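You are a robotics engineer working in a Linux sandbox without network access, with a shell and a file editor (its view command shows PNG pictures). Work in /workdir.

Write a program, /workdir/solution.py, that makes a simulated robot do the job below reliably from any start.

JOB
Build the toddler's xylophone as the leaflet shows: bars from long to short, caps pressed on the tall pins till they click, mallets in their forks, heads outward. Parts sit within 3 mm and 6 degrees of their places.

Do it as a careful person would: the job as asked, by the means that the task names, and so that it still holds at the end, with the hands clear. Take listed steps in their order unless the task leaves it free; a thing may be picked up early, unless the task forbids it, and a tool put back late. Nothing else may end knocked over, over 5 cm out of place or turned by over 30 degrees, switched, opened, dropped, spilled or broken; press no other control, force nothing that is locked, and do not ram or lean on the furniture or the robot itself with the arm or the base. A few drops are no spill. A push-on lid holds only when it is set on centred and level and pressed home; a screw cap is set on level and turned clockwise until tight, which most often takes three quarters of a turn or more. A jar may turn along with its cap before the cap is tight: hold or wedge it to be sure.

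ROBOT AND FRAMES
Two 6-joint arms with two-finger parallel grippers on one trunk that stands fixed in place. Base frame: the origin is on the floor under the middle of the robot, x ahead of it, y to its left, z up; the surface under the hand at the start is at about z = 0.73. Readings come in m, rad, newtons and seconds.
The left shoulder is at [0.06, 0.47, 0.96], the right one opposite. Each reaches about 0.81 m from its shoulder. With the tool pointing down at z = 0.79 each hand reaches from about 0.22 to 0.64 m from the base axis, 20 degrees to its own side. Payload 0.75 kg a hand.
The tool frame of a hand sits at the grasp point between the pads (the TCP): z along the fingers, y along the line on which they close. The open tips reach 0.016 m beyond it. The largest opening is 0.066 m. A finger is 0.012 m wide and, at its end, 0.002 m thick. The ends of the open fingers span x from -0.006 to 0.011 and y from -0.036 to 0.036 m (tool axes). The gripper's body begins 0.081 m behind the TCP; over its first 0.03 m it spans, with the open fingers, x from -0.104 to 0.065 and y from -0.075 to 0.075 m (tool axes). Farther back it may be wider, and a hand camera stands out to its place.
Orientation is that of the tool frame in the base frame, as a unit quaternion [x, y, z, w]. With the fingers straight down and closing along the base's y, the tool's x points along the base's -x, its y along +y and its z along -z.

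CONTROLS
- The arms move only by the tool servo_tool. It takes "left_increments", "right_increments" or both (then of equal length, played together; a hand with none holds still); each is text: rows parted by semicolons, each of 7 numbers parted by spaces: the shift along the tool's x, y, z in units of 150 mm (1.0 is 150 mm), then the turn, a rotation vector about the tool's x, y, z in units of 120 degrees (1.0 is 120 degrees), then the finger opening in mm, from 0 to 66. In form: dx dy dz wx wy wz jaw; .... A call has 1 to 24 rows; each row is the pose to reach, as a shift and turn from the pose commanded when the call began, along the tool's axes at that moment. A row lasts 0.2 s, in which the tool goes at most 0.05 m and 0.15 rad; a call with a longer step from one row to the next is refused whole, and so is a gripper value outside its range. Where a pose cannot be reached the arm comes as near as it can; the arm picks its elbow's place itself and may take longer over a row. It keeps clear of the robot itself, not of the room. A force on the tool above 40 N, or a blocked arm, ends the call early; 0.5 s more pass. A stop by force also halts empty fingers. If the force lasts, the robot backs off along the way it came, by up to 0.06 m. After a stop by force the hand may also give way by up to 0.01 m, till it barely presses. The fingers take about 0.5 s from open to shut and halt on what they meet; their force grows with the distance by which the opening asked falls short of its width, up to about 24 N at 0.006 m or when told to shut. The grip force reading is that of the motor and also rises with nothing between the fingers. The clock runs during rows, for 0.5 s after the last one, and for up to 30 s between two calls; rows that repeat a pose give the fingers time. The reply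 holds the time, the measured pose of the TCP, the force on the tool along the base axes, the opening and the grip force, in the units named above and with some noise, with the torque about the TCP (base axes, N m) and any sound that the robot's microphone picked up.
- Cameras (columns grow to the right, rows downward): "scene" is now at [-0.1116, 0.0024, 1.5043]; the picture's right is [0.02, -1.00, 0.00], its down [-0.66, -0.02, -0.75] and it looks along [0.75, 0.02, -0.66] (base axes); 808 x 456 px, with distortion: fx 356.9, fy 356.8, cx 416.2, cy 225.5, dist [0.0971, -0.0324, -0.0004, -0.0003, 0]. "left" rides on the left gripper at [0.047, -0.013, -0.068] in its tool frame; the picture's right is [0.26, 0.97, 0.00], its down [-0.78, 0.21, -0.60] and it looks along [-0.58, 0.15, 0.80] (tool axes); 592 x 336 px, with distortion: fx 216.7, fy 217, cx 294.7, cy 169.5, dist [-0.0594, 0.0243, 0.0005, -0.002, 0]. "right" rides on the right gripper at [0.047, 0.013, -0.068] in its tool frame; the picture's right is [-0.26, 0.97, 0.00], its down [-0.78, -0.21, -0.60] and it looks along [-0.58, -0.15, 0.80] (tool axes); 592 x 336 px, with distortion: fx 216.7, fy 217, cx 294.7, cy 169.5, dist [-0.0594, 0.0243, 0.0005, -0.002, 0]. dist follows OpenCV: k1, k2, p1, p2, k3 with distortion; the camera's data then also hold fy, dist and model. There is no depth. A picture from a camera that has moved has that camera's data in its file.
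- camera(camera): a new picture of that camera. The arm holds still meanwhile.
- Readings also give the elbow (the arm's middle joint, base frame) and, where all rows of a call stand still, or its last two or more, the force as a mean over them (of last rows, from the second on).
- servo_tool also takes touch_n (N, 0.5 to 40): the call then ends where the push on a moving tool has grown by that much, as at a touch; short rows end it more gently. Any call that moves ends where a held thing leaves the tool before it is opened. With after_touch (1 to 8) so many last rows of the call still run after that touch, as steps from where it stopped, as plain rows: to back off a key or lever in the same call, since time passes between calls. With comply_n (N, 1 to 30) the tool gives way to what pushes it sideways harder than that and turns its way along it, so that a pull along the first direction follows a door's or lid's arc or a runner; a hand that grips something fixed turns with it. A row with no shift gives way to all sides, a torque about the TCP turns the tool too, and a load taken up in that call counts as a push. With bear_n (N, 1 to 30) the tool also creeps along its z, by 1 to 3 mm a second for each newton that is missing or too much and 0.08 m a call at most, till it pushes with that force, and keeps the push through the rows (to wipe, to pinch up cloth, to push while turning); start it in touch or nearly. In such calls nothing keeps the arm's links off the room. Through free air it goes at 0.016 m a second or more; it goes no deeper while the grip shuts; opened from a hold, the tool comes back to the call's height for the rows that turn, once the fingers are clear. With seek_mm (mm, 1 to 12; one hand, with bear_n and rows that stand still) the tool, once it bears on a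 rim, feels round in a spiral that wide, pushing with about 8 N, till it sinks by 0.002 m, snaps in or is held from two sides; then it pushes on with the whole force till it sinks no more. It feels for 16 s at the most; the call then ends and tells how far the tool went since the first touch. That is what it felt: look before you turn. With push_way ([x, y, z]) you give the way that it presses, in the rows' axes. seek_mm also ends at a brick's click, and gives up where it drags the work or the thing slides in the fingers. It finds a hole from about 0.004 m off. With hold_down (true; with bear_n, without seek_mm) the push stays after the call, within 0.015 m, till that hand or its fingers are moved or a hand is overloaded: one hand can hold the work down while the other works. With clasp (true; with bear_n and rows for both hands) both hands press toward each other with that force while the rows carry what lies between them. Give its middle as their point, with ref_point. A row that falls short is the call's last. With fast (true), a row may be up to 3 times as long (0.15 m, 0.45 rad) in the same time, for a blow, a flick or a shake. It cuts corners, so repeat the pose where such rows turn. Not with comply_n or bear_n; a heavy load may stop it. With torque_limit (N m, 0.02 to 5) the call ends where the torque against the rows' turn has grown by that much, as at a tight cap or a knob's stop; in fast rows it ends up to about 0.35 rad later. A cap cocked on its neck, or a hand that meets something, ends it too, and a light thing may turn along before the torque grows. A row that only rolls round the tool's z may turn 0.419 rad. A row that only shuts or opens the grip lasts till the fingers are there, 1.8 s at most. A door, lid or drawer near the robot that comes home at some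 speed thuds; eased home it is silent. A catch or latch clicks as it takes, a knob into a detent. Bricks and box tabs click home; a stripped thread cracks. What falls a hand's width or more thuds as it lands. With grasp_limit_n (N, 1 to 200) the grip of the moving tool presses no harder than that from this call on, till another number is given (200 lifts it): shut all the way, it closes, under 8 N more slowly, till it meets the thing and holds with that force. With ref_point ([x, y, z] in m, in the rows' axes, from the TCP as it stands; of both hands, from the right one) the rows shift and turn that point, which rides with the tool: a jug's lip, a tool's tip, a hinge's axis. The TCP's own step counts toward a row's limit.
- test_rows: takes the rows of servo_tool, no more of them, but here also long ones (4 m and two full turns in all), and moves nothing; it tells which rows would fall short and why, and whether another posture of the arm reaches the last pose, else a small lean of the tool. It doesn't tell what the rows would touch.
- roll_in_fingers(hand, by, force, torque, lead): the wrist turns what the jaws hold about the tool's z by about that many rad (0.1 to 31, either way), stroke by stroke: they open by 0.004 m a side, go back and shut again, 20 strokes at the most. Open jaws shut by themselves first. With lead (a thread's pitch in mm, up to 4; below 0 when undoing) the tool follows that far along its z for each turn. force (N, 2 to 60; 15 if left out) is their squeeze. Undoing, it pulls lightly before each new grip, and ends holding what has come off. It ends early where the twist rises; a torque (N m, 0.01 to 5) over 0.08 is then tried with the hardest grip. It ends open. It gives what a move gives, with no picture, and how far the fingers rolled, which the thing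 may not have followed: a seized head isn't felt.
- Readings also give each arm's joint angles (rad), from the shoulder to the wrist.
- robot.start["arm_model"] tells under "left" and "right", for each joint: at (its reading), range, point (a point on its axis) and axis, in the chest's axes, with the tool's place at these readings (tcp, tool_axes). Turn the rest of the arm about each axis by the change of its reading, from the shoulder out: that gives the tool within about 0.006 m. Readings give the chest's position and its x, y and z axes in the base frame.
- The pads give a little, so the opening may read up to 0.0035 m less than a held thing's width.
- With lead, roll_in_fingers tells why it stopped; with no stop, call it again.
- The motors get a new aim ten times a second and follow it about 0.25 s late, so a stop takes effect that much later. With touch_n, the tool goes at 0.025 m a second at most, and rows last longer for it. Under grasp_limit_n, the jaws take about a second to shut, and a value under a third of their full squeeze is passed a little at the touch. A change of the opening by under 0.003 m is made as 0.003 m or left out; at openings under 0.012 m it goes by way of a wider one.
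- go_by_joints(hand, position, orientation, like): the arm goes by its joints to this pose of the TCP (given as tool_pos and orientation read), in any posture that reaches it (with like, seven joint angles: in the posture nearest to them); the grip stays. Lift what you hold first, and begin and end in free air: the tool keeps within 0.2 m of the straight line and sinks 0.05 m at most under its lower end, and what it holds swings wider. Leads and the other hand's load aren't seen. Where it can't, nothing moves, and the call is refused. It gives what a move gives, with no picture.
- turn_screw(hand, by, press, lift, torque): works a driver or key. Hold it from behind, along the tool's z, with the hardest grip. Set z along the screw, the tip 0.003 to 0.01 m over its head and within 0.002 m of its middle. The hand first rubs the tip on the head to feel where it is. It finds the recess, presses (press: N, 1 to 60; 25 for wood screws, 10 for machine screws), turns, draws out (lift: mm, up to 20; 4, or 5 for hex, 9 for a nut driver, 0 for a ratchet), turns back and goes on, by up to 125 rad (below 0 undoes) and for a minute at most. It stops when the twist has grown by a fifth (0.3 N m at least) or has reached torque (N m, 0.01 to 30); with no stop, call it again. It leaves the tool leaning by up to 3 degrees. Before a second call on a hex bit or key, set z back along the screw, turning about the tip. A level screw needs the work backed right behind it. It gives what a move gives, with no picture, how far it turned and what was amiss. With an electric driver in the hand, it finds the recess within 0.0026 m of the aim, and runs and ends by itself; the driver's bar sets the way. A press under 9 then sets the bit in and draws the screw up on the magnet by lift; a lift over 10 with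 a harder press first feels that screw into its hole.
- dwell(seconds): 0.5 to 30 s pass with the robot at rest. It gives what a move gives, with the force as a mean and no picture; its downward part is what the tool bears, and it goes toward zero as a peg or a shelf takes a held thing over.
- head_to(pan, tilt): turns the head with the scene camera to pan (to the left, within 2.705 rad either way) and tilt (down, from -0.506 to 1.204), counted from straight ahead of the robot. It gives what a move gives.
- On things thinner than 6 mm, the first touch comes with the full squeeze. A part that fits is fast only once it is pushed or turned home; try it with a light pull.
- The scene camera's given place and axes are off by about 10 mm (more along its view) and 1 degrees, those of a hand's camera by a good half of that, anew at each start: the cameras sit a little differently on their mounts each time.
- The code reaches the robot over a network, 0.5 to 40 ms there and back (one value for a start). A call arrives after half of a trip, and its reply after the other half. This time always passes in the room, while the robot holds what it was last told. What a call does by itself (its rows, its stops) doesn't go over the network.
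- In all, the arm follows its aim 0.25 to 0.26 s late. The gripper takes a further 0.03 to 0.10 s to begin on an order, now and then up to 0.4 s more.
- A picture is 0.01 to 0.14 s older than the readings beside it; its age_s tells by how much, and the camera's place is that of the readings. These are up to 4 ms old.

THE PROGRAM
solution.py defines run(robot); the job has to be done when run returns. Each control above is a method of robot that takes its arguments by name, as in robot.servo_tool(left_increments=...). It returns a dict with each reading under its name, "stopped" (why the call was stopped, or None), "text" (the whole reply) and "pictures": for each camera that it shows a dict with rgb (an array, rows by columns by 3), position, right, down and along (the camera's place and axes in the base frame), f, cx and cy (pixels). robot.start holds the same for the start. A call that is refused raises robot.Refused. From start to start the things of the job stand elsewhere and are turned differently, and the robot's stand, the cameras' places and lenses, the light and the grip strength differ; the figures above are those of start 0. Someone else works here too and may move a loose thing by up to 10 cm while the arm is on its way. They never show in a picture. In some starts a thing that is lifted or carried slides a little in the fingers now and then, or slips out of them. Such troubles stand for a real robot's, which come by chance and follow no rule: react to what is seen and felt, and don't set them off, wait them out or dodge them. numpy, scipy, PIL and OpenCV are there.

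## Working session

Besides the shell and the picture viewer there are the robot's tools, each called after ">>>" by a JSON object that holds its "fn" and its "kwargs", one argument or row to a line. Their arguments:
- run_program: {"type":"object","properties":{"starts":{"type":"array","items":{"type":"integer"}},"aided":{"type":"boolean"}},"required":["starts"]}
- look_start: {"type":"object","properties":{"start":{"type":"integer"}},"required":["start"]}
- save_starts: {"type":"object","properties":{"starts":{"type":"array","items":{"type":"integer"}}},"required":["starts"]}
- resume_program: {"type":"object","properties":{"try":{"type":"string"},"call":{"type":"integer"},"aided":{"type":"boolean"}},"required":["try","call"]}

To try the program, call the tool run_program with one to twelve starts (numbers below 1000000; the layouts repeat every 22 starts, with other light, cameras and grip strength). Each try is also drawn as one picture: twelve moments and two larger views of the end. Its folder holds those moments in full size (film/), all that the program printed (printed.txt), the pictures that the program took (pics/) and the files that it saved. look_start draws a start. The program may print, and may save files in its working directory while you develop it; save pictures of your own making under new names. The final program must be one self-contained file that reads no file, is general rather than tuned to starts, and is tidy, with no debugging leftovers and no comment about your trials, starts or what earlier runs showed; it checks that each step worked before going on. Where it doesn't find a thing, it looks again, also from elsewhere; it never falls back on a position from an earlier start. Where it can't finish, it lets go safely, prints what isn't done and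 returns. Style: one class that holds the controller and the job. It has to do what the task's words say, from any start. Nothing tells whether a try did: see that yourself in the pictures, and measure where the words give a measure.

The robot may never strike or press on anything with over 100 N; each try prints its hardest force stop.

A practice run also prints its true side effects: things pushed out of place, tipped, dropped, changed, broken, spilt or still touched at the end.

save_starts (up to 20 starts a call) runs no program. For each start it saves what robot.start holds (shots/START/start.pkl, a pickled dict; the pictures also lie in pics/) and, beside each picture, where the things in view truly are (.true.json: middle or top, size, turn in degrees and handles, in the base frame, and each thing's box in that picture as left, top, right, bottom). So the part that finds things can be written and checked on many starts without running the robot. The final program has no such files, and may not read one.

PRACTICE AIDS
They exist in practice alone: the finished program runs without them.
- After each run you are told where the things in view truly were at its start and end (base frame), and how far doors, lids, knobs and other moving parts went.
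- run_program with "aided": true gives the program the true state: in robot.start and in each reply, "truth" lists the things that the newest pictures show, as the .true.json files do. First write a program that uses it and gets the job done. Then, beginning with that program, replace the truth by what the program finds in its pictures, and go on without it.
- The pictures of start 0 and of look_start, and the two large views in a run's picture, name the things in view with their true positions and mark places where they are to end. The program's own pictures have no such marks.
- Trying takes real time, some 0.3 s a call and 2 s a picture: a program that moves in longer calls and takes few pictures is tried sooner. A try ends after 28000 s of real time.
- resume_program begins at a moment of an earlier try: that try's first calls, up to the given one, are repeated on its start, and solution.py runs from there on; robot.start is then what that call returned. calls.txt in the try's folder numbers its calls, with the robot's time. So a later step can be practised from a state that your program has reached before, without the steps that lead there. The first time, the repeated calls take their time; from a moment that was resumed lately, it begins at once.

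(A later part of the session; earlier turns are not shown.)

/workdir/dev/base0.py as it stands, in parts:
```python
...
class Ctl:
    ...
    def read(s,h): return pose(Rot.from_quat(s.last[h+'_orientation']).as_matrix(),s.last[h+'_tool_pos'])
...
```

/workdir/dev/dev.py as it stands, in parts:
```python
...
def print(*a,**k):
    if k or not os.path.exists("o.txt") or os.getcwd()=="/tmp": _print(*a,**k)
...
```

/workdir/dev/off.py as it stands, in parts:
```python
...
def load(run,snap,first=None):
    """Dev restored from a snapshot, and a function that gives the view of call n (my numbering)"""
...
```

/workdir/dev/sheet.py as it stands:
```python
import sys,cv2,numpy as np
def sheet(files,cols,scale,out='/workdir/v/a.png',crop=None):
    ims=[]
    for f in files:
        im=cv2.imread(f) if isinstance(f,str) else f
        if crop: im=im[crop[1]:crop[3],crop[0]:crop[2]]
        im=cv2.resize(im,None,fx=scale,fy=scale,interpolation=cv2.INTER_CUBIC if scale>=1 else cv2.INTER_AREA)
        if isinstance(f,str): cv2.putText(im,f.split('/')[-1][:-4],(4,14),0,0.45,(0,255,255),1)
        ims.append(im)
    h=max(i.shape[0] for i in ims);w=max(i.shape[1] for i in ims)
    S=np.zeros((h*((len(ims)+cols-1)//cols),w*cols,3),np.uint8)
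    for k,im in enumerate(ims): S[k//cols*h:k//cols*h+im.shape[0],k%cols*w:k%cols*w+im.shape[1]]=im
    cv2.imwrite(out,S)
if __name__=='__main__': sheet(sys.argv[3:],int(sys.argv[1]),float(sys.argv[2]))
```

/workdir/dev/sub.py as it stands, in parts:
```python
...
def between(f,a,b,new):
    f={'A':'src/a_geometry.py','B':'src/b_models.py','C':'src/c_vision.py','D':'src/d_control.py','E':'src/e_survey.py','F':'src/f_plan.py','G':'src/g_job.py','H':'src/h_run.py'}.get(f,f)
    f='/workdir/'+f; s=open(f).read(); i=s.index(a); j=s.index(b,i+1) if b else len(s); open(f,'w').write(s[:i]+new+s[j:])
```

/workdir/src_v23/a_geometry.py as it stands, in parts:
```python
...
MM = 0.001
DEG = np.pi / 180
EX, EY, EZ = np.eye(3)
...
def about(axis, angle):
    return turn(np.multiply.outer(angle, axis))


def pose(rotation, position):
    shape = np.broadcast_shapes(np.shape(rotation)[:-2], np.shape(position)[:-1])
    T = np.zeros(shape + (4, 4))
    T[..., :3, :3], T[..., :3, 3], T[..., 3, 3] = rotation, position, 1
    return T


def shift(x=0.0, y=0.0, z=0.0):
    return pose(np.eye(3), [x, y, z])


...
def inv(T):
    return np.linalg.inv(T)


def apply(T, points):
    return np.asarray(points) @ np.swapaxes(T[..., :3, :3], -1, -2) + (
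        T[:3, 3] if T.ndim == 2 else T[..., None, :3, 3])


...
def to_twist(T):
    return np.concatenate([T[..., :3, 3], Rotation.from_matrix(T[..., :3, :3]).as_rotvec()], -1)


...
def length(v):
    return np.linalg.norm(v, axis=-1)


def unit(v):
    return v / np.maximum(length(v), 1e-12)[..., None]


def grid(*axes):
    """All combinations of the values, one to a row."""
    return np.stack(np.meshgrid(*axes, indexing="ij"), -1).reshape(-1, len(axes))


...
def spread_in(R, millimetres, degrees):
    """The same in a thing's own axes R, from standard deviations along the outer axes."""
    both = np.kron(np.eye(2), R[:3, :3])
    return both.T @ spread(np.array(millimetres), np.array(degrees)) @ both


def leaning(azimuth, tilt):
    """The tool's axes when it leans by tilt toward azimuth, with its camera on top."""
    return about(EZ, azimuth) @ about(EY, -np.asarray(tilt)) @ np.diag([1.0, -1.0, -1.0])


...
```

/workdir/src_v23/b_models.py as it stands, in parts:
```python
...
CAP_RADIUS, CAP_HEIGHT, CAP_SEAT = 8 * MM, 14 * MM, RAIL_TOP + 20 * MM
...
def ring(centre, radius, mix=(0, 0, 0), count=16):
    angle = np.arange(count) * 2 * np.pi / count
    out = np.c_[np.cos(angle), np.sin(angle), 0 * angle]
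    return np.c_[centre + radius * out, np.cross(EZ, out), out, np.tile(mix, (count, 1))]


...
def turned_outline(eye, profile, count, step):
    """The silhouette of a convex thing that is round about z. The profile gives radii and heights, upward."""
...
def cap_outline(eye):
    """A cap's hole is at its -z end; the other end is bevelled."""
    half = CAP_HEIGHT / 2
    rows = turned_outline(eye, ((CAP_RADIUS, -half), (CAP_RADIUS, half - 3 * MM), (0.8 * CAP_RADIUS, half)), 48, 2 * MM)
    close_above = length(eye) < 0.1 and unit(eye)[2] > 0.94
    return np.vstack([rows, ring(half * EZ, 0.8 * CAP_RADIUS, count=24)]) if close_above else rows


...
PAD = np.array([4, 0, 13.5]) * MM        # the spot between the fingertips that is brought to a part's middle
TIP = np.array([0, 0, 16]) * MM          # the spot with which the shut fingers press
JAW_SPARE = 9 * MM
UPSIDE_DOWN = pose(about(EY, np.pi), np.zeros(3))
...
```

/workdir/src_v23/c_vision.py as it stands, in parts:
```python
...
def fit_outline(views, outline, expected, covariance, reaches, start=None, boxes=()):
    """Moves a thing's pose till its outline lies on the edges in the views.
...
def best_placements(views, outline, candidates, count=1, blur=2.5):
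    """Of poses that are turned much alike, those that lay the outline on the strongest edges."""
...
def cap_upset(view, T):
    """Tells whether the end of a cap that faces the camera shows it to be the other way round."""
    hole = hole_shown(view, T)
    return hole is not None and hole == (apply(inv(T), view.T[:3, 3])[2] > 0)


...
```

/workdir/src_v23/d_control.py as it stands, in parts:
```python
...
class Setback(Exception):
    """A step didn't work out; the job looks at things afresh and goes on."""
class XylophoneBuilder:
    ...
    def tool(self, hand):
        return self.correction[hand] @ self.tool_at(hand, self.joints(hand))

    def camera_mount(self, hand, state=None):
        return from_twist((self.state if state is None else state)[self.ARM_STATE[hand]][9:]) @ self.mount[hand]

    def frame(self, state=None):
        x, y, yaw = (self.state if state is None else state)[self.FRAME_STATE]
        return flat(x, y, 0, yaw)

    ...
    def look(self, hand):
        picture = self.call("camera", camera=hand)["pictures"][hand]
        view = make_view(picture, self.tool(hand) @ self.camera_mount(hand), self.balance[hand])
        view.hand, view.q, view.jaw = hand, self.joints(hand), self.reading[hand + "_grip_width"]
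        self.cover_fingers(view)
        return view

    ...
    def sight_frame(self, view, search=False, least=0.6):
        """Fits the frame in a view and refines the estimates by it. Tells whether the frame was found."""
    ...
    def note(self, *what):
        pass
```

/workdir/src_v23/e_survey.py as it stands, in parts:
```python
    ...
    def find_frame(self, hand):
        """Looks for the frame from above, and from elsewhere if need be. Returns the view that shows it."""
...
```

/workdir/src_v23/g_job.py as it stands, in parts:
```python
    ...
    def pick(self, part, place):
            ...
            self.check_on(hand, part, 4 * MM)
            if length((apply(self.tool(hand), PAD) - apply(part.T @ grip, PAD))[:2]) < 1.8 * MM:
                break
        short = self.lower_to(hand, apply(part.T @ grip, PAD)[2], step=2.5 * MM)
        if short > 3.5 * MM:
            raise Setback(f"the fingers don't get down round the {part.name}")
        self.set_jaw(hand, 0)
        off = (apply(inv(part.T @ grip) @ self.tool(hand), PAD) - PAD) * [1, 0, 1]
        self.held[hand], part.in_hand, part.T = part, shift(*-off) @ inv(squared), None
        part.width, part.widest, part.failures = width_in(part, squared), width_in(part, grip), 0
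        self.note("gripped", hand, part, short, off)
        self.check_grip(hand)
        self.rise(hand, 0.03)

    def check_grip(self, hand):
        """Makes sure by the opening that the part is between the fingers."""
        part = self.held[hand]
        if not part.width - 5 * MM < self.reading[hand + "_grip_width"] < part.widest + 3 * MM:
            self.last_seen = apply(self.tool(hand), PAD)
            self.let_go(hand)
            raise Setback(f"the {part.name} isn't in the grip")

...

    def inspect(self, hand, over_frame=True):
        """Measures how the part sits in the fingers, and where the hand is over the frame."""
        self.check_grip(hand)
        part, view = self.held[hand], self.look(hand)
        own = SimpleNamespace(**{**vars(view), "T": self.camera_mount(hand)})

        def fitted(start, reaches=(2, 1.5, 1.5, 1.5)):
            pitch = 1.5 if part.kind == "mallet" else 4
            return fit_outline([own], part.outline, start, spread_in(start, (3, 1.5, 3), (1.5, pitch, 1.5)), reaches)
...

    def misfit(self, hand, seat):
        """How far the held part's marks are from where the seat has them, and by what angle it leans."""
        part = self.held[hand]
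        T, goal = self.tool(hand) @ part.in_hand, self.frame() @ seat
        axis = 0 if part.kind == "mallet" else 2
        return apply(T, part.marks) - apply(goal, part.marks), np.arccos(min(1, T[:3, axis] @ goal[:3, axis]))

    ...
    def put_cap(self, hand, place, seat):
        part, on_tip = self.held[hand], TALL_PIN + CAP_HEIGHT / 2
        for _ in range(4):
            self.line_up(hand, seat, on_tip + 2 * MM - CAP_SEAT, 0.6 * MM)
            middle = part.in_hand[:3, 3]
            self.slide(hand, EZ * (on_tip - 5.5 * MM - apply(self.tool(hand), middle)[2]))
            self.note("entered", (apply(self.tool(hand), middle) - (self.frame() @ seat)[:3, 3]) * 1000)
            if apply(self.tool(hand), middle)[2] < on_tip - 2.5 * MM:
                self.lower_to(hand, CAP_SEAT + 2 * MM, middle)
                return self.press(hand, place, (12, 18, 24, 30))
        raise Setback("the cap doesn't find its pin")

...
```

```bash
cd /workdir; cat > dev/t33.py <<'E'
exec(open('/workdir/dev/off.py').read())
D=pickle.load(open('/workdir/dev/heldcaps.pkl','rb'))
SIGHT=about(EY,28*DEG)
def both(eye):
    half=CAP_HEIGHT/2
    rows=turned_outline(eye, ((CAP_RADIUS, -half), (CAP_RADIUS, half - 3 * MM), (0.8 * CAP_RADIUS, half)), 48, 2 * MM)
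    return np.vstack([rows, ring(half * EZ, 0.8 * CAP_RADIUS, count=48)]) if unit(eye)[2]>0.9 else rows
def A(v,T0,mm=(2,0.7,1.2),dg=(1,2,1),reach=(1.5,1.5,1.5),blur=0.8):
    moves=grid(np.arange(-4,4.1,0.4)*MM,np.arange(-1,1.1,0.5)*MM,[0])@SIGHT
    start=best_placements([v],both,pose(np.eye(3),moves)@T0,blur=blur)[0]
    return fit_outline([v],both,T0,spread_in(SIGHT@T0[:3,:3],mm,dg),reach,start)
def run(f,**k):
    R=[];C=[]
    for i,c in enumerate(D):
        grip=pose(leaning(0,c['tilt']),np.zeros(3))@shift(*-PAD); T0=shift(*-c['off'])@inv(grip); r=[]
        for v in c['views']:
            v.image=np.float32(v.image); fit=f(v,T0,**k)
            low=apply(fit.T,-7*MM*EZ)-apply(T0,-7*MM*EZ)
            r.append(np.r_[SIGHT@low*1000,np.degrees(Rotation.from_matrix(fit.T[:3,:3]@T0[:3,:3].T).as_rotvec())[1],fit.share,fit.count,i])
        r=np.array(r); R.append(r); C.append(np.ptp(r,axis=0)[:4])
    R=np.vstack(R);C=np.array(C)
    np.set_printoptions(precision=2)
    print('mean',R.mean(0)[:6],'\nsd',R.std(0)[:6],'\nmax',abs(R).max(0)[:6],'min share',np.sort(R[:,4])[:8],'\nptp mean',C.mean(0),'max',C.max(0))
    return R,C
if __name__=='__main__':
    R,C=run(A)
    for i in np.unique(np.r_[np.flatnonzero(C[:,0]>0.4),R[(abs(R[:,0])>2)|(R[:,4]<0.7)|(abs(R[:,2])>2.5),6].astype(int)]):
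        c=D[i]; print(i,c['run'][-11:],c['n'],c['snap'],'tilt %.0f'%np.degrees(c['tilt'])); print(R[R[:,6]==i,:6])
E
time python3 dev/t33.py
```

```text
mean [ 0.49  0.02  0.78  0.76  0.84 46.32] 
sd [0.6  0.32 0.89 1.   0.13 9.58] 
max [ 4.59  1.23  3.56  3.24  1.   62.  ] min share [0.36 0.37 0.4  0.4  0.4  0.43 0.44 0.45] 
ptp mean [0.11 0.1  0.28 0.4 ] max [1.94 1.38 2.45 3.92]
3 021_start11 499 True tilt 35
[[-0.54  0.14  0.77 -1.75  0.66 38.  ]
 [-0.55  0.13  0.72 -1.67  0.61 35.  ]]
8 021_start12 306 True tilt 25
[[ 1.56  0.65  0.66  0.81  0.36 23.  ]
 [ 1.02 -0.35  0.66  3.24  0.8  47.  ]]
17 /021_start2 357 True tilt 35
[[ 0.98 -0.14  1.81  0.08  0.59 32.  ]
 [ 0.91 -0.17  2.7   0.41  0.65 35.  ]
 [ 0.95 -0.17  2.81  0.65  0.76 41.  ]]
25 021_start21 485 True tilt 25
[[ 1.07 -0.22  3.56  1.89  0.86 49.  ]
 [ 1.07 -0.25  3.48  2.09  0.89 51.  ]]
26 021_start21 509 False tilt 30
[[ 0.69  0.09  3.25  0.72  0.79 44.  ]
 [ 0.68  0.11  2.36  0.64  0.64 36.  ]
 [ 0.67  0.14  2.79  0.47  0.73 41.  ]
 [ 0.63  0.17  2.71  0.2   0.68 38.  ]
 [ 0.62  0.18  2.79  0.11  0.75 42.  ]]
34 /021_start4 433 True tilt 40
[[ 0.97  0.33  2.08 -2.25  0.66 37.  ]
 [ 1.23  0.76  1.87 -1.38  0.59 34.  ]]
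51 /021_start7 463 True tilt 30
[[-0.17 -0.03 -0.26 -0.81  0.68 21.  ]
 [-0.01 -0.06  0.01 -0.05  0.66 21.  ]
 [-0.03 -0.07 -0.01 -0.15  0.62 20.  ]]
52 /021_start7 495 True tilt 25
[[ 0.74 -0.52 -0.33 -0.27  0.47 14.  ]
 [ 0.48  0.01  0.28  0.85  0.72 21.  ]
 [ 0.9   0.05  0.29  1.28  0.7  21.  ]]
54 /021_start7 551 True tilt 25
[[ 0.33  0.09  0.12  2.66  0.97 31.  ]
 [ 0.29  0.08  0.27  2.16  0.64 21.  ]]
59 023_start22 507 True tilt 30
[[-0.18  0.47  2.53 -1.19  0.71 40.  ]
 [-0.07  0.49  2.68 -1.62  0.74 42.  ]
 [-0.11  0.5   3.05 -1.84  0.77 44.  ]]
60 023_start22 535 True tilt 25
[[ 0.31  0.62  0.95 -0.01  0.84 41.  ]
 [ 0.91  0.7   1.13  1.15  0.93 50.  ]
 [ 0.78  0.61  1.24  0.5   0.94 46.  ]
 [ 0.92  0.69  1.15  1.19  0.94 51.  ]]
61 023_start22 570 True tilt 25
[[ 0.88 -0.56  1.   -1.58  0.55 29.  ]
 [ 0.88  0.64  1.76  1.99  1.   55.  ]
 [ 0.83  0.65  1.51  1.93  0.95 52.  ]
 [ 0.87 -0.49  0.99 -1.93  0.63 33.  ]]
65 023_start25 366 True tilt 35
[[ 0.47 -0.06  2.65 -0.43  0.97 57.  ]
 [ 0.48 -0.05  2.61 -0.4   0.95 56.  ]
 [ 0.5  -0.06  2.63 -0.28  0.97 57.  ]]
68 023_start25 470 True tilt 30
[[ 0.67 -0.96  0.6   0.31  0.45 27.  ]
 [ 0.63 -0.85  0.34  0.64  0.4  24.  ]
 [ 0.58 -0.76  0.02  0.17  0.4  24.  ]
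 [ 0.7  -1.12  0.57  0.29  0.37 22.  ]]
70 023_start25 535 True tilt 25
[[ 0.46  0.41  1.3   1.89  0.67 38.  ]
 [ 0.47  0.41  1.28  1.9   0.68 39.  ]
 [ 0.46  0.43  0.71  2.17  0.7  40.  ]
 [ 0.44  0.47  0.73  1.92  0.7  40.  ]]
73 023_start28 369 True tilt 35
[[ 0.72 -0.36  0.98  2.5   0.88 49.  ]
 [ 1.69  0.77  0.63  1.03  0.4  27.  ]]
83 023_start30 409 True tilt 30
[[ 2.15 -0.89  2.72  1.57  0.53 37.  ]
 [ 2.52 -0.46  1.37  2.45  0.52 34.  ]]
91 023_start31 484 True tilt 40
[[ 0.1   0.11  0.47  0.19  0.7  32.  ]
 [ 0.12  0.14  0.38  0.29  0.69 31.  ]]
92 023_start31 520 True tilt 35
[[ 0.87  0.2   1.25 -0.54  0.55 27.  ]
 [ 1.12  0.36  0.41  0.4   0.55 27.  ]]
93 023_start31 549 True tilt 35
[[-0.03  0.15  2.57  0.71  0.74 37.  ]
 [ 0.01  0.15  2.55  0.93  0.78 39.  ]]
94 023_start31 576 False tilt 25
[[ 0.09 -0.48  0.14  0.53  0.44 22.  ]
 [ 0.19 -0.27  1.43  0.31  0.5  25.  ]
 [ 0.09 -0.21  0.48  0.37  0.43 21.  ]]
96 023_start32 398 False tilt 30
[[ 0.88  0.31  3.02  0.24  0.89 56.  ]
 [ 0.82  0.4   3.1  -0.16  0.89 55.  ]]
105 023_start35 546 True tilt 30
[[ 0.4  -0.17  1.28  0.88  0.48 22.  ]
 [ 0.41 -0.25  0.83  1.06  0.48 22.  ]]
107 023_start35 623 True tilt 25
[[ 0.46  0.16  0.64  1.25  0.82 47.  ]
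 [ 0.42  0.21  0.47  1.12  0.86 49.  ]
 [ 1.03 -1.07  0.48 -0.41  0.49 33.  ]]
119 023_start36 772 False tilt 55
[[-4.59  1.23  0.89  0.22  0.6  29.  ]]
125 023_start37 471 True tilt 40
[[ 1.08  0.04 -0.8   1.61  0.69 40.  ]
 [ 1.   -0.03 -0.8   1.24  0.69 40.  ]
 [ 1.15  0.02 -0.26  2.03  0.69 40.  ]
 [ 0.78  0.1  -1.23  0.13  0.71 41.  ]
 [ 1.1  -0.08 -0.61  1.83  0.74 43.  ]
 [ 1.04  0.02 -0.73  1.39  0.69 40.  ]
 [ 1.21 -0.1  -0.25  2.41  0.76 44.  ]
 [ 1.09  0.05 -0.69  1.68  0.66 38.  ]
 [ 1.11 -0.08 -0.48  1.92  0.72 42.  ]]
126 023_start37 525 False tilt 35
[[ 1.33  0.21  0.15  1.41  0.83 48.  ]
 [ 1.    0.18 -0.25 -0.19  0.84 49.  ]
 [ 0.38  0.32  1.19 -0.94  0.7  40.  ]]
129 023_start37 1083 False tilt 30
[[ 0.89  0.27  1.46 -0.33  0.63 36.  ]]
136 023_start38 442 False tilt 35
[[ 0.48 -0.46 -1.08 -1.17  0.66 39.  ]
 [ 0.46 -0.38 -0.96 -1.05  0.68 39.  ]
 [ 0.47 -0.36 -0.69 -0.98  0.75 43.  ]]
140 023_start38 592 False tilt 25
[[ 0.69 -0.46  1.74  1.3   0.83 35.  ]
 [ 1.46 -0.07  0.57 -1.26  0.52 24.  ]]
150 023_start40 359 True tilt 25
[[ 0.13 -0.22  1.63  0.87  1.   54.  ]
 [ 0.7   1.16  1.   -0.58  0.53 35.  ]]
154 023_start40 449 False tilt 40
[[ 1.12 -0.1   0.17  0.97  0.69 37.  ]]
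156 023_start40 527 False tilt 30
[[ 2.33  0.23  0.5  -0.08  0.93 53.  ]
 [ 2.33  0.24  0.59 -0.05  0.95 54.  ]
 [ 4.27 -0.54  2.27  2.14  0.48 28.  ]]
157 023_start40 561 False tilt 30
[[ 0.66  0.28  0.44 -0.07  0.97 56.  ]
 [ 0.62  0.27  0.38 -0.24  0.98 57.  ]
 [ 0.63  0.27  0.38 -0.2   0.95 55.  ]
 [ 2.34 -0.36  2.82  0.43  0.6  37.  ]]
real	0m5.190s
user	0m4.849s
sys	0m0.519s
```

```bash
cd /workdir; cat > dev/t34.py <<'E'
__name__='x'
exec(open('/workdir/dev/t33.py').read())
def B(v,T0,mm=(2,0.7,1.2),dg=(1,2,1),reach=(1.5,1.5,1.5),xs=(0,-1,1,-2,2),ys=(0,-.7,.7)):
    fits=[fit_outline([v],both,T0,spread_in(SIGHT@T0[:3,:3],mm,dg),reach,shift(*m)@T0) for m in grid(xs,ys,[0])@SIGHT*MM]
    return max(fits,key=lambda f:f.share-0.008*f.strain)
R,C=run(B)
for i in np.unique(np.r_[np.flatnonzero(C[:,0]>0.4),R[(abs(R[:,0])>2)|(R[:,4]<0.62),6].astype(int)]):
    c=D[i]; print(i,c['run'][-11:],c['n'],c['snap'],'tilt %.0f'%np.degrees(c['tilt'])); print(R[R[:,6]==i,:6])
E
time python3 dev/t34.py
```

```text
mean [ 0.48  0.03  0.84  0.9   0.88 48.55] 
sd [0.49 0.29 0.95 1.03 0.09 8.32] 
max [ 2.36  1.37  4.37  3.6   1.   62.  ] min share [0.63 0.64 0.64 0.64 0.66 0.69 0.69 0.7 ] 
ptp mean [0.09 0.06 0.3  0.4 ] max [1.16 0.51 4.76 4.57]
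34 /021_start4 433 True tilt 40
[[ 2.2   0.46  1.1   1.95  0.64 38.  ]
 [ 1.13  0.59  2.59 -1.35  0.71 41.  ]]
52 /021_start7 495 True tilt 25
[[ 0.5   0.05  0.19  1.34  0.72 21.  ]
 [ 0.48  0.01  0.28  0.85  0.72 21.  ]
 [ 0.89  0.05  0.29  1.25  0.7  21.  ]]
78 023_start28 529 True tilt 45
[[ 0.89  0.    0.29  3.03  0.84 49.  ]
 [ 0.07  0.46 -1.75 -0.48  0.85 47.  ]]
125 023_start37 471 True tilt 40
[[ 0.96  0.14 -0.95  1.08  0.69 40.  ]
 [ 1.   -0.03 -0.86  1.1   0.71 44.  ]
 [ 0.68  0.35 -0.52  0.04  0.72 41.  ]
 [ 0.55  0.35 -1.14 -0.67  0.74 43.  ]
 [ 1.1  -0.07 -0.6   1.81  0.76 44.  ]
 [ 1.18 -0.15 -0.47  1.94  0.74 46.  ]
 [ 1.21 -0.1  -0.28  2.38  0.76 44.  ]
 [ 0.63  0.35 -1.73 -0.65  0.74 43.  ]
 [ 1.11 -0.12 -0.53  1.78  0.76 47.  ]]
126 023_start37 525 False tilt 35
[[ 1.33  0.21  0.15  1.41  0.83 48.  ]
 [ 0.99  0.18 -0.25 -0.2   0.84 49.  ]
 [ 0.38  0.33  1.18 -0.94  0.72 41.  ]]
136 023_start38 442 False tilt 35
[[ 1.54  0.    0.99  3.48  0.76 47.  ]
 [ 0.37 -0.3   0.12 -1.09  0.78 47.  ]
 [ 0.47 -0.37 -0.69 -0.96  0.75 43.  ]]
156 023_start40 527 False tilt 30
[[ 2.36  0.25  0.52  0.05  0.95 54.  ]
 [ 2.32  0.24  0.57 -0.11  0.95 54.  ]
 [ 2.24  0.32  0.59 -0.61  0.89 51.  ]]
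real	0m34.746s
user	0m33.939s
sys	0m0.587s
```

```bash
cd /workdir; cat > dev/t35.py <<'E'
import re,glob,numpy as np,sys
np.set_printoptions(precision=1,suppress=True,linewidth=200)
ok=[]
for f in sorted(glob.glob('/workdir/runs/%s_*/o.txt'%sys.argv[1])):
    cur=None
    for l in open(f):
        m=re.match(r'(\d+) \d+ entered \[(.*)\]',l)
        if m:
            if cur and not cur['p']: print(f.split('/')[-2],cur,'not entered')
            cur=dict(n=m.group(1),e=np.array(m.group(2).split(),float),p=[],snap=False)
        m=re.match(r'(\d+) \d+ press (\d+) \[(.*)\] (\S+)',l)
        if m and cur: cur['p'].append((int(m.group(2)),round(float(m.group(3).split(',')[2])),round(float(m.group(4)),1)))
        if cur and 'snap' in l: cur['snap']=True
        if cur and 'verify' in l:
            if cur['snap'] and cur['p']: ok.append(np.r_[cur['e'],cur['p'][-1]])
            else: print(f.split('/')[-2],cur['n'],cur['e'],cur['p'],l.strip()[-30:])
            cur=None
ok=np.array(ok); print(len(ok)); print(np.percentile(ok,[0,5,50,95,100],axis=0))
E
python3 dev/t35.py '02[13]'
```

```text
021_start11 336 [-0.1 -0.1  3.3] [(12, 11, 3.3), (18, 17, 5.2), (24, 20, 7.2), (30, 26, 7.6)] rify cap [0.1 0.3 1.3] 1.00 48
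021_start12 372 [0.3 0.5 5. ] [(12, 13, 0.2), (18, 19, 1.1), (24, 22, 2.6), (30, 28, 2.7)] rify cap [0.1 0.2 1.4] 1.00 58
021_start12 414 [-0.1  0.3  2.5] [(12, 11, 2.9), (18, 16, 5.0), (24, 21, 5.0), (30, 24, 5.1)] rify cap [0.2 0.2 1.2] 1.00 58
021_start12 477 [-0.1 -0.5  2.4] [(12, 13, 1.3), (18, 17, 3.0), (24, 22, 3.2), (30, 25, 3.2)] rify cap [0.2 0.4 1.6] 1.00 58
021_start12 521 [ 0.7 -0.   5.4] [(12, 12, 0.9), (18, 17, 2.5), (24, 22, 2.6), (30, 26, 2.8)] rify cap [0.2 0.9 1.7] 1.00 58
021_start2 459 [ 0.4 -0.2  3.7] [(12, 13, 1.6), (18, 17, 2.8), (24, 22, 4.2), (30, 26, 4.2)] rify cap [0.3 0.5 2.4] 0.97 56
021_start2 534 [ 0.3 -0.4  5.3] [(12, 14, 0.4), (18, 22, 0.4), (24, 26, 0.4), (30, 29, 0.4)] rify cap [0.1 0.1 0.8] 0.91 53
021_start21 451 [ 0.2 -0.7  6. ] [(12, 13, 0.5), (18, 16, 2.9), (24, 20, 3.4), (30, 25, 3.5)] rify cap [0.3 0.2 0.9] 1.00 48
021_start21 537 [-0.3 -0.3  2.4] [(12, 11, 2.5), (18, 17, 5.8), (24, 24, 8.1), (30, 28, 8.0)] rify cap [0.  0.2 0.9] 1.00 58
021_start21 590 [-0.3 -0.1  4.6] [(12, 13, 0.4), (18, 18, 0.7), (24, 22, 2.4), (30, 26, 2.4)] rify cap [0.4 0.  1. ] 1.00 58
021_start4 467 [ 0.2 -0.2  2.5] [(12, 14, 2.0), (18, 18, 2.2), (24, 21, 3.6), (30, 29, 4.0)] rify cap [0.2 0.1 1.4] 1.00 58
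021_start5 {'n': '492', 'e': array([1.1, 0.2, 6.8]), 'p': [], 'snap': False} not entered
023_start22 474 [-0.3 -0.2  3.5] [(12, 12, 2.7), (18, 18, 4.3), (24, 21, 6.2), (30, 27, 6.3)] rify cap [0.1 0.4 1.1] 1.00 58
023_start22 613 [ 0.6 -0.5  4.9] [(12, 14, 3.1), (18, 18, 4.3), (24, 21, 7.2), (30, 27, 7.4)] rify cap [0.  0.2 0.5] 1.00 58
023_start31 379 [0.2 0.2 2.5] [(12, 9, 2.5), (18, 15, 4.4), (24, 24, 4.9), (30, 30, 5.0)] rify cap [0.1 0.1 0.8] 1.00 58
023_start31 447 [-0.4  0.2  3.5] [(12, 13, 0.4), (18, 15, 3.1), (24, 19, 3.3), (30, 26, 3.4)] rify cap [0.1 0.3 1.3] 1.00 58
023_start31 592 [0.3 0.  4.7] [(12, 14, 2.0), (18, 16, 5.5), (24, 20, 7.4), (30, 26, 7.6)] rify cap [0.2 0.1 1.1] 0.88 51
023_start32 405 [-0.5 -0.6  4.4] [(12, 13, 0.4), (18, 14, 4.2), (24, 19, 6.0), (30, 24, 6.1)] rify cap [0.1 0.6 1.1] 1.00 58
023_start32 477 [-0.  -0.4  2.1] [(12, 14, 2.0), (18, 17, 4.3), (24, 22, 4.4), (30, 27, 4.5)] rify cap [0.4 0.2 0.7] 1.00 58
023_start32 717 [-0.4 -0.4  4.5] [(12, 12, 1.6), (18, 17, 3.2), (24, 24, 3.5), (30, 32, 3.8)] rify cap [0.2 0.2 1.1] 1.00 58
023_start35 444 [ 0.2 -0.7  6.5] [(12, 13, 2.8), (18, 18, 3.1), (24, 20, 6.4), (30, 26, 6.7)] rify cap [0.3 0.6 1.3] 1.00 58
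023_start35 589 [ 0.5 -0.1  6.2] [(12, 14, 1.7), (18, 17, 2.9), (24, 23, 3.9), (30, 27, 4.0)] rify cap [0.2 0.2 1.2] 1.00 58
023_start36 532 [0.2 0.3 5.6] [(12, 12, 2.7), (18, 19, 2.9), (24, 21, 3.7), (30, 22, 12.1)] rify cap [0.6 3.4 0.4] 0.35 18
023_start36 575 [ 0.2 -1.   4.3] [(12, 17, 0.8), (18, 22, 1.3), (24, 24, 1.7), (30, 29, 2.2)] rify cap [0.1 0.6 1.2] 1.00 58
023_start37 {'n': '334', 'e': array([-0.3,  0.1,  6.7]), 'p': [], 'snap': False} not entered
023_start37 {'n': '482', 'e': array([1.5, 0.3, 7.4]), 'p': [], 'snap': False} not entered
023_start37 {'n': '487', 'e': array([0.2, 0.7, 6.6]), 'p': [], 'snap': False} not entered
023_start37 {'n': '492', 'e': array([0.3, 0.2, 7.3]), 'p': [], 'snap': False} not entered
023_start37 541 [ 0.4 -0.7  2.7] [(12, 11, 5.7), (18, 18, 14.5)] erify cap [1.8 1.9 0.1] 0.14 8
023_start38 {'n': '415', 'e': array([-0.3, -0.8,  8. ]), 'p': [], 'snap': False} not entered
023_start38 460 [-0.  -1.1  4.7] [(12, 12, 3.2), (18, 18, 3.3), (24, 22, 6.1), (30, 26, 6.0)] rify cap [0.3 0.2 1.6] 1.00 49
023_start38 527 [ 0.4 -0.4  4. ] [(12, 13, 0.2), (18, 17, 0.5), (24, 20, 2.0), (30, 27, 2.1)] rify cap [0.  0.4 1.5] 1.00 42
023_start38 572 [ 1.1 -1.6  5.4] [(12, 17, 1.0), (18, 20, 2.3), (24, 23, 10.4)] rify cap [1.9 1.1 0.1] 0.17 10
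023_start38 598 [ 0.2 -0.1  5.5] [(12, 13, 2.4), (18, 17, 5.2), (24, 22, 5.4), (30, 27, 5.4)] rify cap [0.4 0.3 2.1] 0.83 48
023_start40 543 [-1.2 -0.5  1.7] [(12, 12, 5.6), (18, 17, 17.0)] rify cap [0.3 2.9 0.3] 0.22 13
023_start40 581 [-0.2 -1.7  3.1] [(12, 9, 5.5), (18, 15, 15.4)] rify cap [3.4 1.5 0.1] 0.36 21
122
[[-0.7 -1.1  1.1 12.   9.   1. ]
 [-0.5 -0.6  2.2 12.  12.   1.5]
 [ 0.  -0.2  4.  18.  17.   3.3]
 [ 0.7  0.4  5.7 24.  23.9  6.7]
 [ 0.8  0.8  6.5 30.  31.   9.1]]
```

```bash
cd /workdir; python3 - <<'E'
import sys; sys.path.insert(0,'/workdir/dev'); from sub import *
sub('B','''    close_above = length(eye) < 0.1 and unit(eye)[2] > 0.94
    return np.vstack([rows, ring(half * EZ, 0.8 * CAP_RADIUS, count=24)]) if close_above else rows''',
'''    close_above = length(eye) < 0.104 and unit(eye)[2] > 0.9
    return np.vstack([rows, ring(half * EZ, 0.8 * CAP_RADIUS, count=48)]) if close_above else rows''')
sub('B','''JAW_SPARE = 9 * MM''','''SIGHT = about(EY, 28 * DEG)              # turns the hand camera's line of sight to that spot onto the tool's z
JAW_SPARE = 9 * MM''')
between('G','    def inspect(self','    def misfit(self','''    def fit_in_hand(self, view, part):
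        """Fits a held part in a view whose pose is given in the tool's axes."""
        def fitted(start, reaches=(2, 1.5, 1.5, 1.5)):
            pitch = 1.5 if part.kind == "mallet" else 4
            return fit_outline([view], part.outline, start, spread_in(start, (3, 1.5, 3), (1.5, pitch, 1.5)), reaches)

        def agreement(fit):
            return fit.count * fit.share

        if part.kind == "cap":
            # A cap seen end on shows little of its depth and lean, so these are kept near what they were at the grip.
            covariance = spread_in(SIGHT @ part.gripped[:3, :3], (2, 0.7, 1.2), (0.7, 1.4, 1))
            starts = pose(np.eye(3), grid((0, -1, 1, -2, 2), (0, -0.7, 0.7), [0]) @ SIGHT * MM) @ part.gripped
            return max((fit_outline([view], part.outline, part.gripped, covariance, (1.5, 1.5, 1.5), start) for start in starts),
                       key=lambda fit: fit.share - 0.008 * fit.strain)
        fit = fitted(part.in_hand)
        if fit.share < 0.85:
            fit = max(fit, fitted(part.in_hand, (5, 4, 3, 2, 1.5, 1.5)), key=agreement)
        if fit.share < 0.85:
            slips = grid(np.arange(-14, 15, 2) * MM, [0], np.arange(-14, 15, 2) * MM, np.arange(-30, 31, 3) * DEG)
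            around = pose(about(EY, slips[:, 3]), PAD + slips[:, :3]) @ shift(*-PAD) @ part.in_hand
            slipped = fitted(best_placements([view], part.outline, around, blur=1.5)[0], (3, 2, 1.5, 1.5))
            if slipped.share > max(0.65, fit.share + 0.1):
                fit = max(fit, slipped, key=agreement)
        return fit

    def inspect(self, hand, over_frame=True):
        """Measures how the part sits in the fingers, and where the hand is over the frame."""
        self.check_grip(hand)
        part, view = self.held[hand], self.look(hand)
        own = SimpleNamespace(**{**vars(view), "T": self.camera_mount(hand)})
        fit = self.fit_in_hand(own, part)
        self.note("held", own, part, fit)
        if fit.share < 0.5 or fit.count < 15:
            if over_frame:
                raise Setback(f"the {part.name} can't be made out in the fingers")
            return
        before, part.in_hand = part.in_hand, fit.T
        if part.kind == "cap" and cap_upset(own, fit.T):
            part.gripped, part.in_hand = part.gripped @ UPSIDE_DOWN, fit.T @ UPSIDE_DOWN
        if length(to_twist(inv(before) @ part.in_hand)[3:]) > 10 * DEG:
            raise Setback(f"the {part.name} sits otherwise in the fingers than it did")
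        self.doubt[self.FRAME_STATE, self.FRAME_STATE] += np.diag([0.3 * MM, 0.3 * MM, 0.05 * DEG]) ** 2
        if over_frame and not self.sight_frame(view):
            self.find_frame(hand)
            raise Setback("the frame isn't where it was")

''')
sub('G','''        self.held[hand], part.in_hand, part.T = part, shift(*-off) @ inv(squared), None
''','''        part.in_hand = part.gripped = shift(*-off) @ inv(squared)
        self.held[hand], part.T = part, None
''')
sub('G','''            self.note("entered", (apply(self.tool(hand), middle) - (self.frame() @ seat)[:3, 3]) * 1000)
            if apply(self.tool(hand), middle)[2] < on_tip - 2.5 * MM:''','''            miss = self.misfit(hand, seat)[0][0]
            self.note("entered", miss * 1000)
            if miss[2] < on_tip - 2.5 * MM - CAP_SEAT and length(miss[:2]) < 1.6 * MM:''')
E
for s in 28 30 31 32 35 38; do echo "== $s"; grep -B3 "frame isn't" runs/023_start$s/o.txt | grep -v "^--" | cut -c1-120; done | head -90
```

```text
== 28
607 1000   frame 607 0.94 29 [514.1 -35.7   0.1] corr [ 0.1  0.3 -0.2] sd [0.5 0.1 0.8]
610 1005   held d [ 0.   0.1 -0. ] [ 0.1  0.1 -0.1] 0.89 62
613 1014   frame 613 0.94 358 [514.1 -35.8   0.1] corr [0.1 0.1 0.2] sd [0.1 0.1 0.1]
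613 1014 SETBACK the frame isn't where it was
613 1014 route mallet right final cost 0.01 [ 438.1 -210.9   36.2] az 89 tilt 34 xz 0.53 lee 0.41
616 1023   held d [-0. -0. -0.] [-0.  -1.1 -0.6] 0.88 60
619 1032   frame 619 0.93 350 [514.  -35.9   0.1] corr [0.2 0.  0.1] sd [0.1 0.1 0.1]
619 1032 SETBACK the frame isn't where it was
619 1032 route mallet right final cost 0.01 [ 438. -211.   36.] az 88 tilt 35 xz 0.54 lee 0.40
622 1041   held d [-0.1 -0.   0. ] [ 0.  -0.7 -0.4] 0.87 62
625 1050   frame 625 0.96 357 [514.1 -36.    0.1] corr [0.  0.1 0.9] sd [0.1 0.1 0.1]
625 1050 SETBACK the frame isn't where it was
639 1089 route mallet right final cost 0.13 [ 443.4 -156.3   37.5] az 168 tilt 24 xz 0.08 lee 0.25
641 1094   held d [ 1.   0.5 -1.3] [ 0.   1.5 -0.1] 0.78 49
644 1103   frame 644 0.93 361 [514.1 -35.9   0.1] corr [ 0.1 -0.1  0.3] sd [0.1 0.1 0.1]
644 1103 SETBACK the frame isn't where it was
== 30
561 931   frame 561 0.94 30 [516.1 -28.3   0.8] corr [ 0.2 -0.  -0. ] sd [0.5 0.1 0.8]
563 934   held d [0. 0. 0.] [0.2 0.5 0.1] 0.92 71
566 943   frame 566 0.85 361 [516.  -28.8   0.8] corr [ 0.1  0.5 -0.1] sd [0.1 0.1 0.1]
566 943 SETBACK the frame isn't where it was
569 952   frame 569 0.95 35 [515.9 -28.8   0.8] corr [ 0.1 -0.1 -0.1] sd [0.4 0.1 0.7]
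571 954   held d [ 0.   0.1 -0.1] [0.3 1.1 0.3] 0.94 73
574 963   frame 574 0.87 374 [515.9 -29.    0.8] corr [-0.1  0.2  0.1] sd [0.1 0.1 0.1]
574 963 SETBACK the frame isn't where it was
577 972   frame 577 0.94 32 [515.8 -28.9   0.8] corr [ 0.2 -0.1  0. ] sd [0.4 0.1 0.8]
582 982   held d [-0.1  0.   0. ] [0.2 0.7 0.2] 0.95 73
585 990   frame 585 0.86 366 [515.9 -29.    0.8] corr [-0.2  0.1 -0. ] sd [0.1 0.1 0.1]
585 990 SETBACK the frame isn't where it was
600 1026 route mallet right final cost 1.19 [ 444.4 -145.    33.6] az 119 tilt 35 xz 0.48 lee 0.39
603 1034   held d [-1.4  0.5  3. ] [ 0.   0.4 -0.1] 0.89 73
606 1043   frame 606 0.87 390 [515.8 -29.2   0.8] corr [0.2 0.3 0. ] sd [0.1 0.1 0.1]
606 1043 SETBACK the frame isn't where it was
== 31
667 1158   lined [ 0.4  0.4 19.2  0.3  0.4 18.1] 0.7
669 1162   held d [ 0.1  0.  -0.1] [ 0.8  1.1 -0.8] 0.81 57
672 1170   frame 672 0.93 391 [517.4  16.4   0. ] corr [ 0.4  0.1 -0.4] sd [0.1 0.1 0.1]
672 1170 SETBACK the frame isn't where it was
675 1179   frame 675 0.73 27 [517.3  16.4   0. ] corr [-0.   0.   0.2] sd [0.4 0.1 0.9]
680 1189   held d [ 0.1  0.  -0.2] [0.1 0.4 0.1] 0.80 57
683 1198   frame 683 0.91 377 [517.2  16.3   0. ] corr [ 0.2  0.1 -0.2] sd [0.1 0.1 0.1]
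683 1198 SETBACK the frame isn't where it was
686 1207   frame 686 0.83 30 [517.3  16.2   0.1] corr [-0.3  0.   0.2] sd [0.4 0.1 0.9]
693 1222   held d [ 0.  -0.   0.1] [ 0.1  0.1 -0.1] 0.82 59
696 1230   frame 696 0.92 390 [517.2  16.2   0.1] corr [ 0.1  0.  -0.4] sd [0.1 0.1 0.1]
696 1230 SETBACK the frame isn't where it was
730 1307   lined [ 0.9  0.1 17.5  0.5  0.1 18.2] 0.4
732 1311   held d [-0.1  0.1  0. ] [-0.1  0.2  0.2] 0.67 32
734 1315   frame 734 0.84 385 [519.    7.6   3. ] corr [-0.  -0.   0.3] sd [0.1 0.1 0.1]
734 1315 SETBACK the frame isn't where it was
746 1335   lined [ 2.5 -1.3  6.5  0.7 -1.3  1.7] 2.9
749 1338   held d [ 0.3  1.2 -3.2] [ 0.  -0.7 -0.2] 0.55 23
751 1342   frame 751 0.91 422 [519.2   8.6   2.8] corr [ 0.  -0.7  0.4] sd [0.1 0.1 0.1]
751 1342 SETBACK the frame isn't where it was
== 32
825 1405   lined [ 0.4  1.4 10.1  0.2  1.3 15.4] 3.0
827 1408   held d [ 0.2 -0.1 -0.1] [-0.  -0.7  0.1] 0.79 61
830 1416   frame 830 0.96 425 [518.  -39.1  -0.5] corr [-0.  -0.3 -0.5] sd [0.1 0.1 0.1]
830 1416 SETBACK the frame isn't where it was
833 1424   frame 833 0.70 31 [517.9 -39.3  -0.5] corr [ 0.1  0.2 -0.4] sd [0.3 0.2 0.5]
837 1432   held d [-0.6  0.1  0.3] [ 0.1  0.8 -0.2] 0.88 68
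840 1440   frame 840 0.96 433 [517.9 -39.   -0.5] corr [-0.  -0.3 -0.6] sd [0.1 0.1 0.1]
840 1440 SETBACK the frame isn't where it was
897 1570   lined [ 0.1  0.5 24.9 -0.7  0.5 23.7] 0.9
901 1576   held d [-0.1 -0.1 -0.1] [ 0.  2. -0.] 0.78 62
904 1585   frame 904 0.91 467 [518.2 -39.4  -0.4] corr [ 0.1 -0.1  0.3] sd [0.1 0.1 0.1]
904 1585 SETBACK the frame isn't where it was
937 1664   lined [-0.4 -0.7 22.7 -0.9 -0.7 21.9] 0.6
941 1671   held d [-1.8  0.4 -1.5] [-0.  -3.5  0.1] 0.83 53
944 1679   frame 944 0.95 412 [518.4 -39.   -0.3] corr [-0.4 -0.5 -0.4] sd [0.1 0.1 0.1]
944 1679 SETBACK the frame isn't where it was
944 1679 route mallet left final cost 0.85 [444.7  79.4  34. ] az -90 tilt 12 xz 0.21 lee 0.38
947 1687   held d [ 0.4 -0.2  1.5] [-0.   2.2  0.1] 0.89 55
950 1695   frame 950 0.94 405 [518.5 -38.7  -0.4] corr [-0.2 -0.4 -0.5] sd [0.1 0.1 0.1]
950 1695 SETBACK the frame isn't where it was
950 1695 route mallet left final cost 1.01 [444.7  80.2  33.6] az -90 tilt 10 xz 0.17 lee 0.37
953 1703   held d [-0.6  0.2  0.4] [ 0.   0.2 -0.1] 0.90 57
956 1711   frame 956 0.95 423 [518.6 -38.6  -0.4] corr [-0.  -0.1 -0.5] sd [0.1 0.1 0.1]
956 1711 SETBACK the frame isn't where it was
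== 35
763 1299   frame 763 0.85 29 [509.3 -34.6   0. ] corr [-0.2  0.3  0.1] sd [0.5 0.1 0.8]
767 1306   held d [ 0.1  0.  -0. ] [-0.  -0.6 -0.3] 0.96 73
770 1315   frame 770 0.91 351 [509.6 -34.7   0.1] corr [-0.5  0.2 -0.1] sd [0.1 0.1 0.1]
770 1315 SETBACK the frame isn't where it was
773 1324   frame 773 0.86 31 [509.6 -34.8   0.1] corr [ 0.   0.1 -0.1] sd [0.5 0.1 0.8]
776 1329   held d [ 0.1  0.1 -0.1] [-0.1 -0.5 -0.2] 0.96 80
779 1338   frame 779 0.90 348 [509.7 -34.9   0.1] corr [-0.2  0.  -0.3] sd [0.1 0.1 0.1]
779 1338 SETBACK the frame isn't where it was
== 38
```

```bash
cd /workdir; grep "route mallet" runs/023_start2[28]/o.txt runs/023_start3[0125]/o.txt | cut -c10-150 | head -60; python3 dev/sheet.py 2 0.7 runs/023_start28/d/607_frame.jpg runs/023_start28/d/610_held.jpg runs/023_start31/d/669_held.jpg runs/023_start31/d/732_held.jpg runs/023_start32/d/827_held.jpg runs/023_start32/d/907_held.jpg
```

```text
start22/o.txt:647 1068 route mallet left final cost 5.53 [670.5 138.6  18.3] az -61 tilt 48 xz 0.68 lee 0.00
start22/o.txt:660 1092 route mallet left final cost 0.13 [438.3 138.   34.3] az -72 tilt 44 xz 0.68 lee 0.22
start22/o.txt:669 1104 route mallet right final cost 2.69 [ 670.8 -208.3   18. ] az 58 tilt 41 xz 0.63 lee 0.10
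start22/o.txt:678 1124 route mallet right final cost 0.01 [ 439.1 -210.6   36.1] az 89 tilt 34 xz 0.52 lee 0.42
start22/o.txt:693 1154 route mallet right final cost 1.71 [ 637.6 -242.7   21.5] az 50 tilt 24 xz 0.36 lee 0.23
start22/o.txt:702 1172 route mallet right final cost 0.21 [ 438.6 -209.2   35.9] az 72 tilt 18 xz 0.31 lee 0.30
start28/o.txt:556 909 route mallet left final cost 4.43 [669.9 139.9  20.3] az -56 tilt 44 xz 0.57 lee 0.04
start28/o.txt:565 926 route mallet left final cost 0.30 [436.4 138.9  35.2] az -76 tilt 37 xz 0.59 lee 0.18
start28/o.txt:594 972 route mallet right final cost 2.10 [ 667.4 -209.7   20. ] az 58 tilt 41 xz 0.62 lee 0.12
start28/o.txt:605 998 route mallet right final cost 0.01 [ 438.2 -210.3   35.8] az 89 tilt 34 xz 0.52 lee 0.41
start28/o.txt:613 1014 route mallet right final cost 0.01 [ 438.1 -210.9   36.2] az 89 tilt 34 xz 0.53 lee 0.41
start28/o.txt:619 1032 route mallet right final cost 0.01 [ 438. -211.   36.] az 88 tilt 35 xz 0.54 lee 0.40
start28/o.txt:625 1050 route mallet right rest [ 280.  -260.     4.   136.3  104.1   14.2] cost 1.52 [ 284.3 -251.4   10.6] az -108 tilt 33 x
start28/o.txt:630 1070 route mallet right final cost 0.49 [ 270.6 -304.8   10.8] az 176 tilt 12 xz 0.04 lee 0.38
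start28/o.txt:639 1089 route mallet right final cost 0.13 [ 443.4 -156.3   37.5] az 168 tilt 24 xz 0.08 lee 0.25
start28/o.txt:644 1103 route mallet right final cost 1.00 [ 437.6 -157.    35.3] az 11 tilt 18 xz 0.06 lee 0.29
start30/o.txt:520 861 route mallet left final cost 5.24 [669.9 147.6  17.8] az -57 tilt 43 xz 0.62 lee 0.04
start30/o.txt:530 879 route mallet left final cost 0.85 [437.1 143.2  35. ] az -69 tilt 38 xz 0.60 lee 0.10
start30/o.txt:541 894 route mallet right final cost 2.43 [ 673.4 -200.5   19.7] az 59 tilt 41 xz 0.63 lee 0.09
start30/o.txt:551 917 route mallet right final cost 0.01 [ 442.4 -203.5   36.1] az 90 tilt 34 xz 0.52 lee 0.45
start30/o.txt:566 943 route mallet right final cost 0.01 [ 441.8 -204.2   36.3] az 88 tilt 35 xz 0.54 lee 0.43
start30/o.txt:574 963 route mallet right final cost 0.01 [ 442.  -204.2   37.4] az 87 tilt 33 xz 0.52 lee 0.42
start30/o.txt:585 990 route mallet right rest [ 500.  -340.    13.    46.6  172.3   19.2] cost 1.04 [ 493.7 -334.2   21.1] az -34 tilt 31 xz 
start30/o.txt:592 1010 route mallet right final cost 0.04 [ 546.7 -366.8   16.8] az -30 tilt 27 xz 0.46 lee 0.31
start30/o.txt:600 1026 route mallet right final cost 1.19 [ 444.4 -145.    33.6] az 119 tilt 35 xz 0.48 lee 0.39
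start30/o.txt:606 1043 route mallet right final cost 0.01 [ 442.6 -145.6   36.8] az 91 tilt 30 xz 0.49 lee 0.44
start31/o.txt:623 1074 route mallet left final cost 5.11 [672.  187.6  18.5] az -62 tilt 41 xz 0.58 lee 0.04
start31/o.txt:632 1092 route mallet left final cost 0.60 [440.6 188.8  33.8] az -69 tilt 39 xz 0.59 lee 0.20
start31/o.txt:649 1120 route mallet right final cost 2.58 [ 670.6 -159.3   21.1] az 52 tilt 46 xz 0.60 lee 0.10
start31/o.txt:660 1145 route mallet right final cost 0.01 [ 440.7 -159.3   34.3] az 86 tilt 35 xz 0.57 lee 0.36
start31/o.txt:672 1170 route mallet right final cost 0.00 [ 441.9 -160.4   37.2] az 94 tilt 33 xz 0.51 lee 0.46
start31/o.txt:683 1198 route mallet right final cost 0.01 [ 441.7 -160.6   37. ] az 93 tilt 33 xz 0.51 lee 0.45
start31/o.txt:696 1230 route mallet right rest [ 500.  -340.    13.   154.9  -64.6   -3.1] cost 1.04 [ 507.2 -348.8   20.7] az 137 tilt 32 xz
start31/o.txt:704 1255 route mallet right final cost 0.04 [ 462.7 -304.    16.8] az 135 tilt 27 xz 0.46 lee 0.42
start31/o.txt:707 1263 route mallet right final cost 0.01 [ 459.2 -300.    23.6] az -93 tilt 31 xz 0.31 lee 0.40
start31/o.txt:717 1284 route mallet right final cost 0.07 [440.7 -92.4  36.2] az -50 tilt 27 xz 0.33 lee 0.23
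start31/o.txt:734 1315 route mallet right final cost 0.00 [ 445.5 -105.1   39.2] az -32 tilt 29 xz 0.26 lee 0.36
start31/o.txt:737 1320 route mallet right final cost 0.54 [ 455.5 -111.    52.9] az 149 tilt 22 xz -0.21 lee 0.24
start31/o.txt:751 1342 route mallet right rest [ 340.  -340.     4.    35.2   11.7   44.3] cost 1.05 [ 305.2 -382.9    9.5] az 140 tilt 36 xz
start31/o.txt:757 1371 route mallet right final cost 0.04 [ 304.2 -377.1    7.8] az -135 tilt 27 xz 0.46 lee 0.67
start31/o.txt:760 1381 route mallet right final cost 0.28 [ 301.9 -361.7   11.5] az 156 tilt 12 xz 0.05 lee 0.37
start31/o.txt:771 1404 route mallet right final cost 0.02 [ 446.6 -108.6   38.1] az 15 tilt 24 xz 0.08 lee 0.25
start32/o.txt:758 1286 route mallet left final cost 5.21 [674.9 133.9  19.1] az -53 tilt 46 xz 0.60 lee 0.03
start32/o.txt:767 1302 route mallet left final cost 0.17 [442.8 134.6  34.6] az -71 tilt 38 xz 0.60 lee 0.19
start32/o.txt:811 1378 route mallet left final cost 0.00 [445.6  70.5  34.7] az -91 tilt 30 xz 0.50 lee 0.43
start32/o.txt:819 1396 route mallet left final cost 0.30 [444.9  75.8  34.7] az -91 tilt 30 xz 0.50 lee 0.44
start32/o.txt:830 1416 route mallet left final cost 0.00 [447.3  75.9  42.9] az -112 tilt 30 xz 0.46 lee 0.35
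start32/o.txt:840 1440 route mallet left final cost 0.00 [447.5  75.   44.2] az -114 tilt 28 xz 0.42 lee 0.35
start32/o.txt:850 1463 route mallet right rest [ 280.  -120.     4.   125.6  125.3    9.5] cost 3.34 [ 671.  -215.    19.6] az 57 tilt 41 xz 
start32/o.txt:862 1496 route mallet right rest [ 280.  -120.     4.   125.6  125.3    9.5] cost 1.27 [ 282.6 -110.7    9.9] az -100 tilt 32 x
start32/o.txt:869 1518 route mallet right final cost 0.27 [ 280.  -181.9    6.5] az 90 tilt 38 xz 0.61 lee 0.27
start32/o.txt:878 1538 route mallet right final cost 0.07 [443.   63.6  35.3] az 73 tilt 37 xz 0.56 lee 0.23
start32/o.txt:904 1585 route mallet right final cost 0.55 [443.5  64.1  33. ] az 78 tilt 29 xz 0.47 lee 0.15
start32/o.txt:908 1595 route mallet right final cost 1.54 [443.5  64.1  33. ] az 78 tilt 29 xz 0.47 lee 0.15
start32/o.txt:915 1605 route mallet right rest [280.   60.    4.    2.5  -1.9 105. ] cost 1.33 [296.6  -1.4   3. ] az 107 tilt 32 xz 0.53 lee
start32/o.txt:922 1629 route mallet left final cost 0.32 [296.4  12.9  10.3] az -114 tilt 9 xz 0.13 lee 0.22
start32/o.txt:931 1654 route mallet left final cost 0.11 [442.2  79.2  37.1] az -30 tilt 21 xz 0.17 lee 0.36
start32/o.txt:944 1679 route mallet left final cost 0.85 [444.7  79.4  34. ] az -90 tilt 12 xz 0.21 lee 0.38
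start32/o.txt:950 1695 route mallet left final cost 1.01 [444.7  80.2  33.6] az -90 tilt 10 xz 0.17 lee 0.37
start32/o.txt:956 1711 route mallet left rest [340.  340.    4.   18.1   4.5  45. ] cost 1.30 [307.3 305.4   5.8] az 157 tilt 19 xz 0.11 lee 
```

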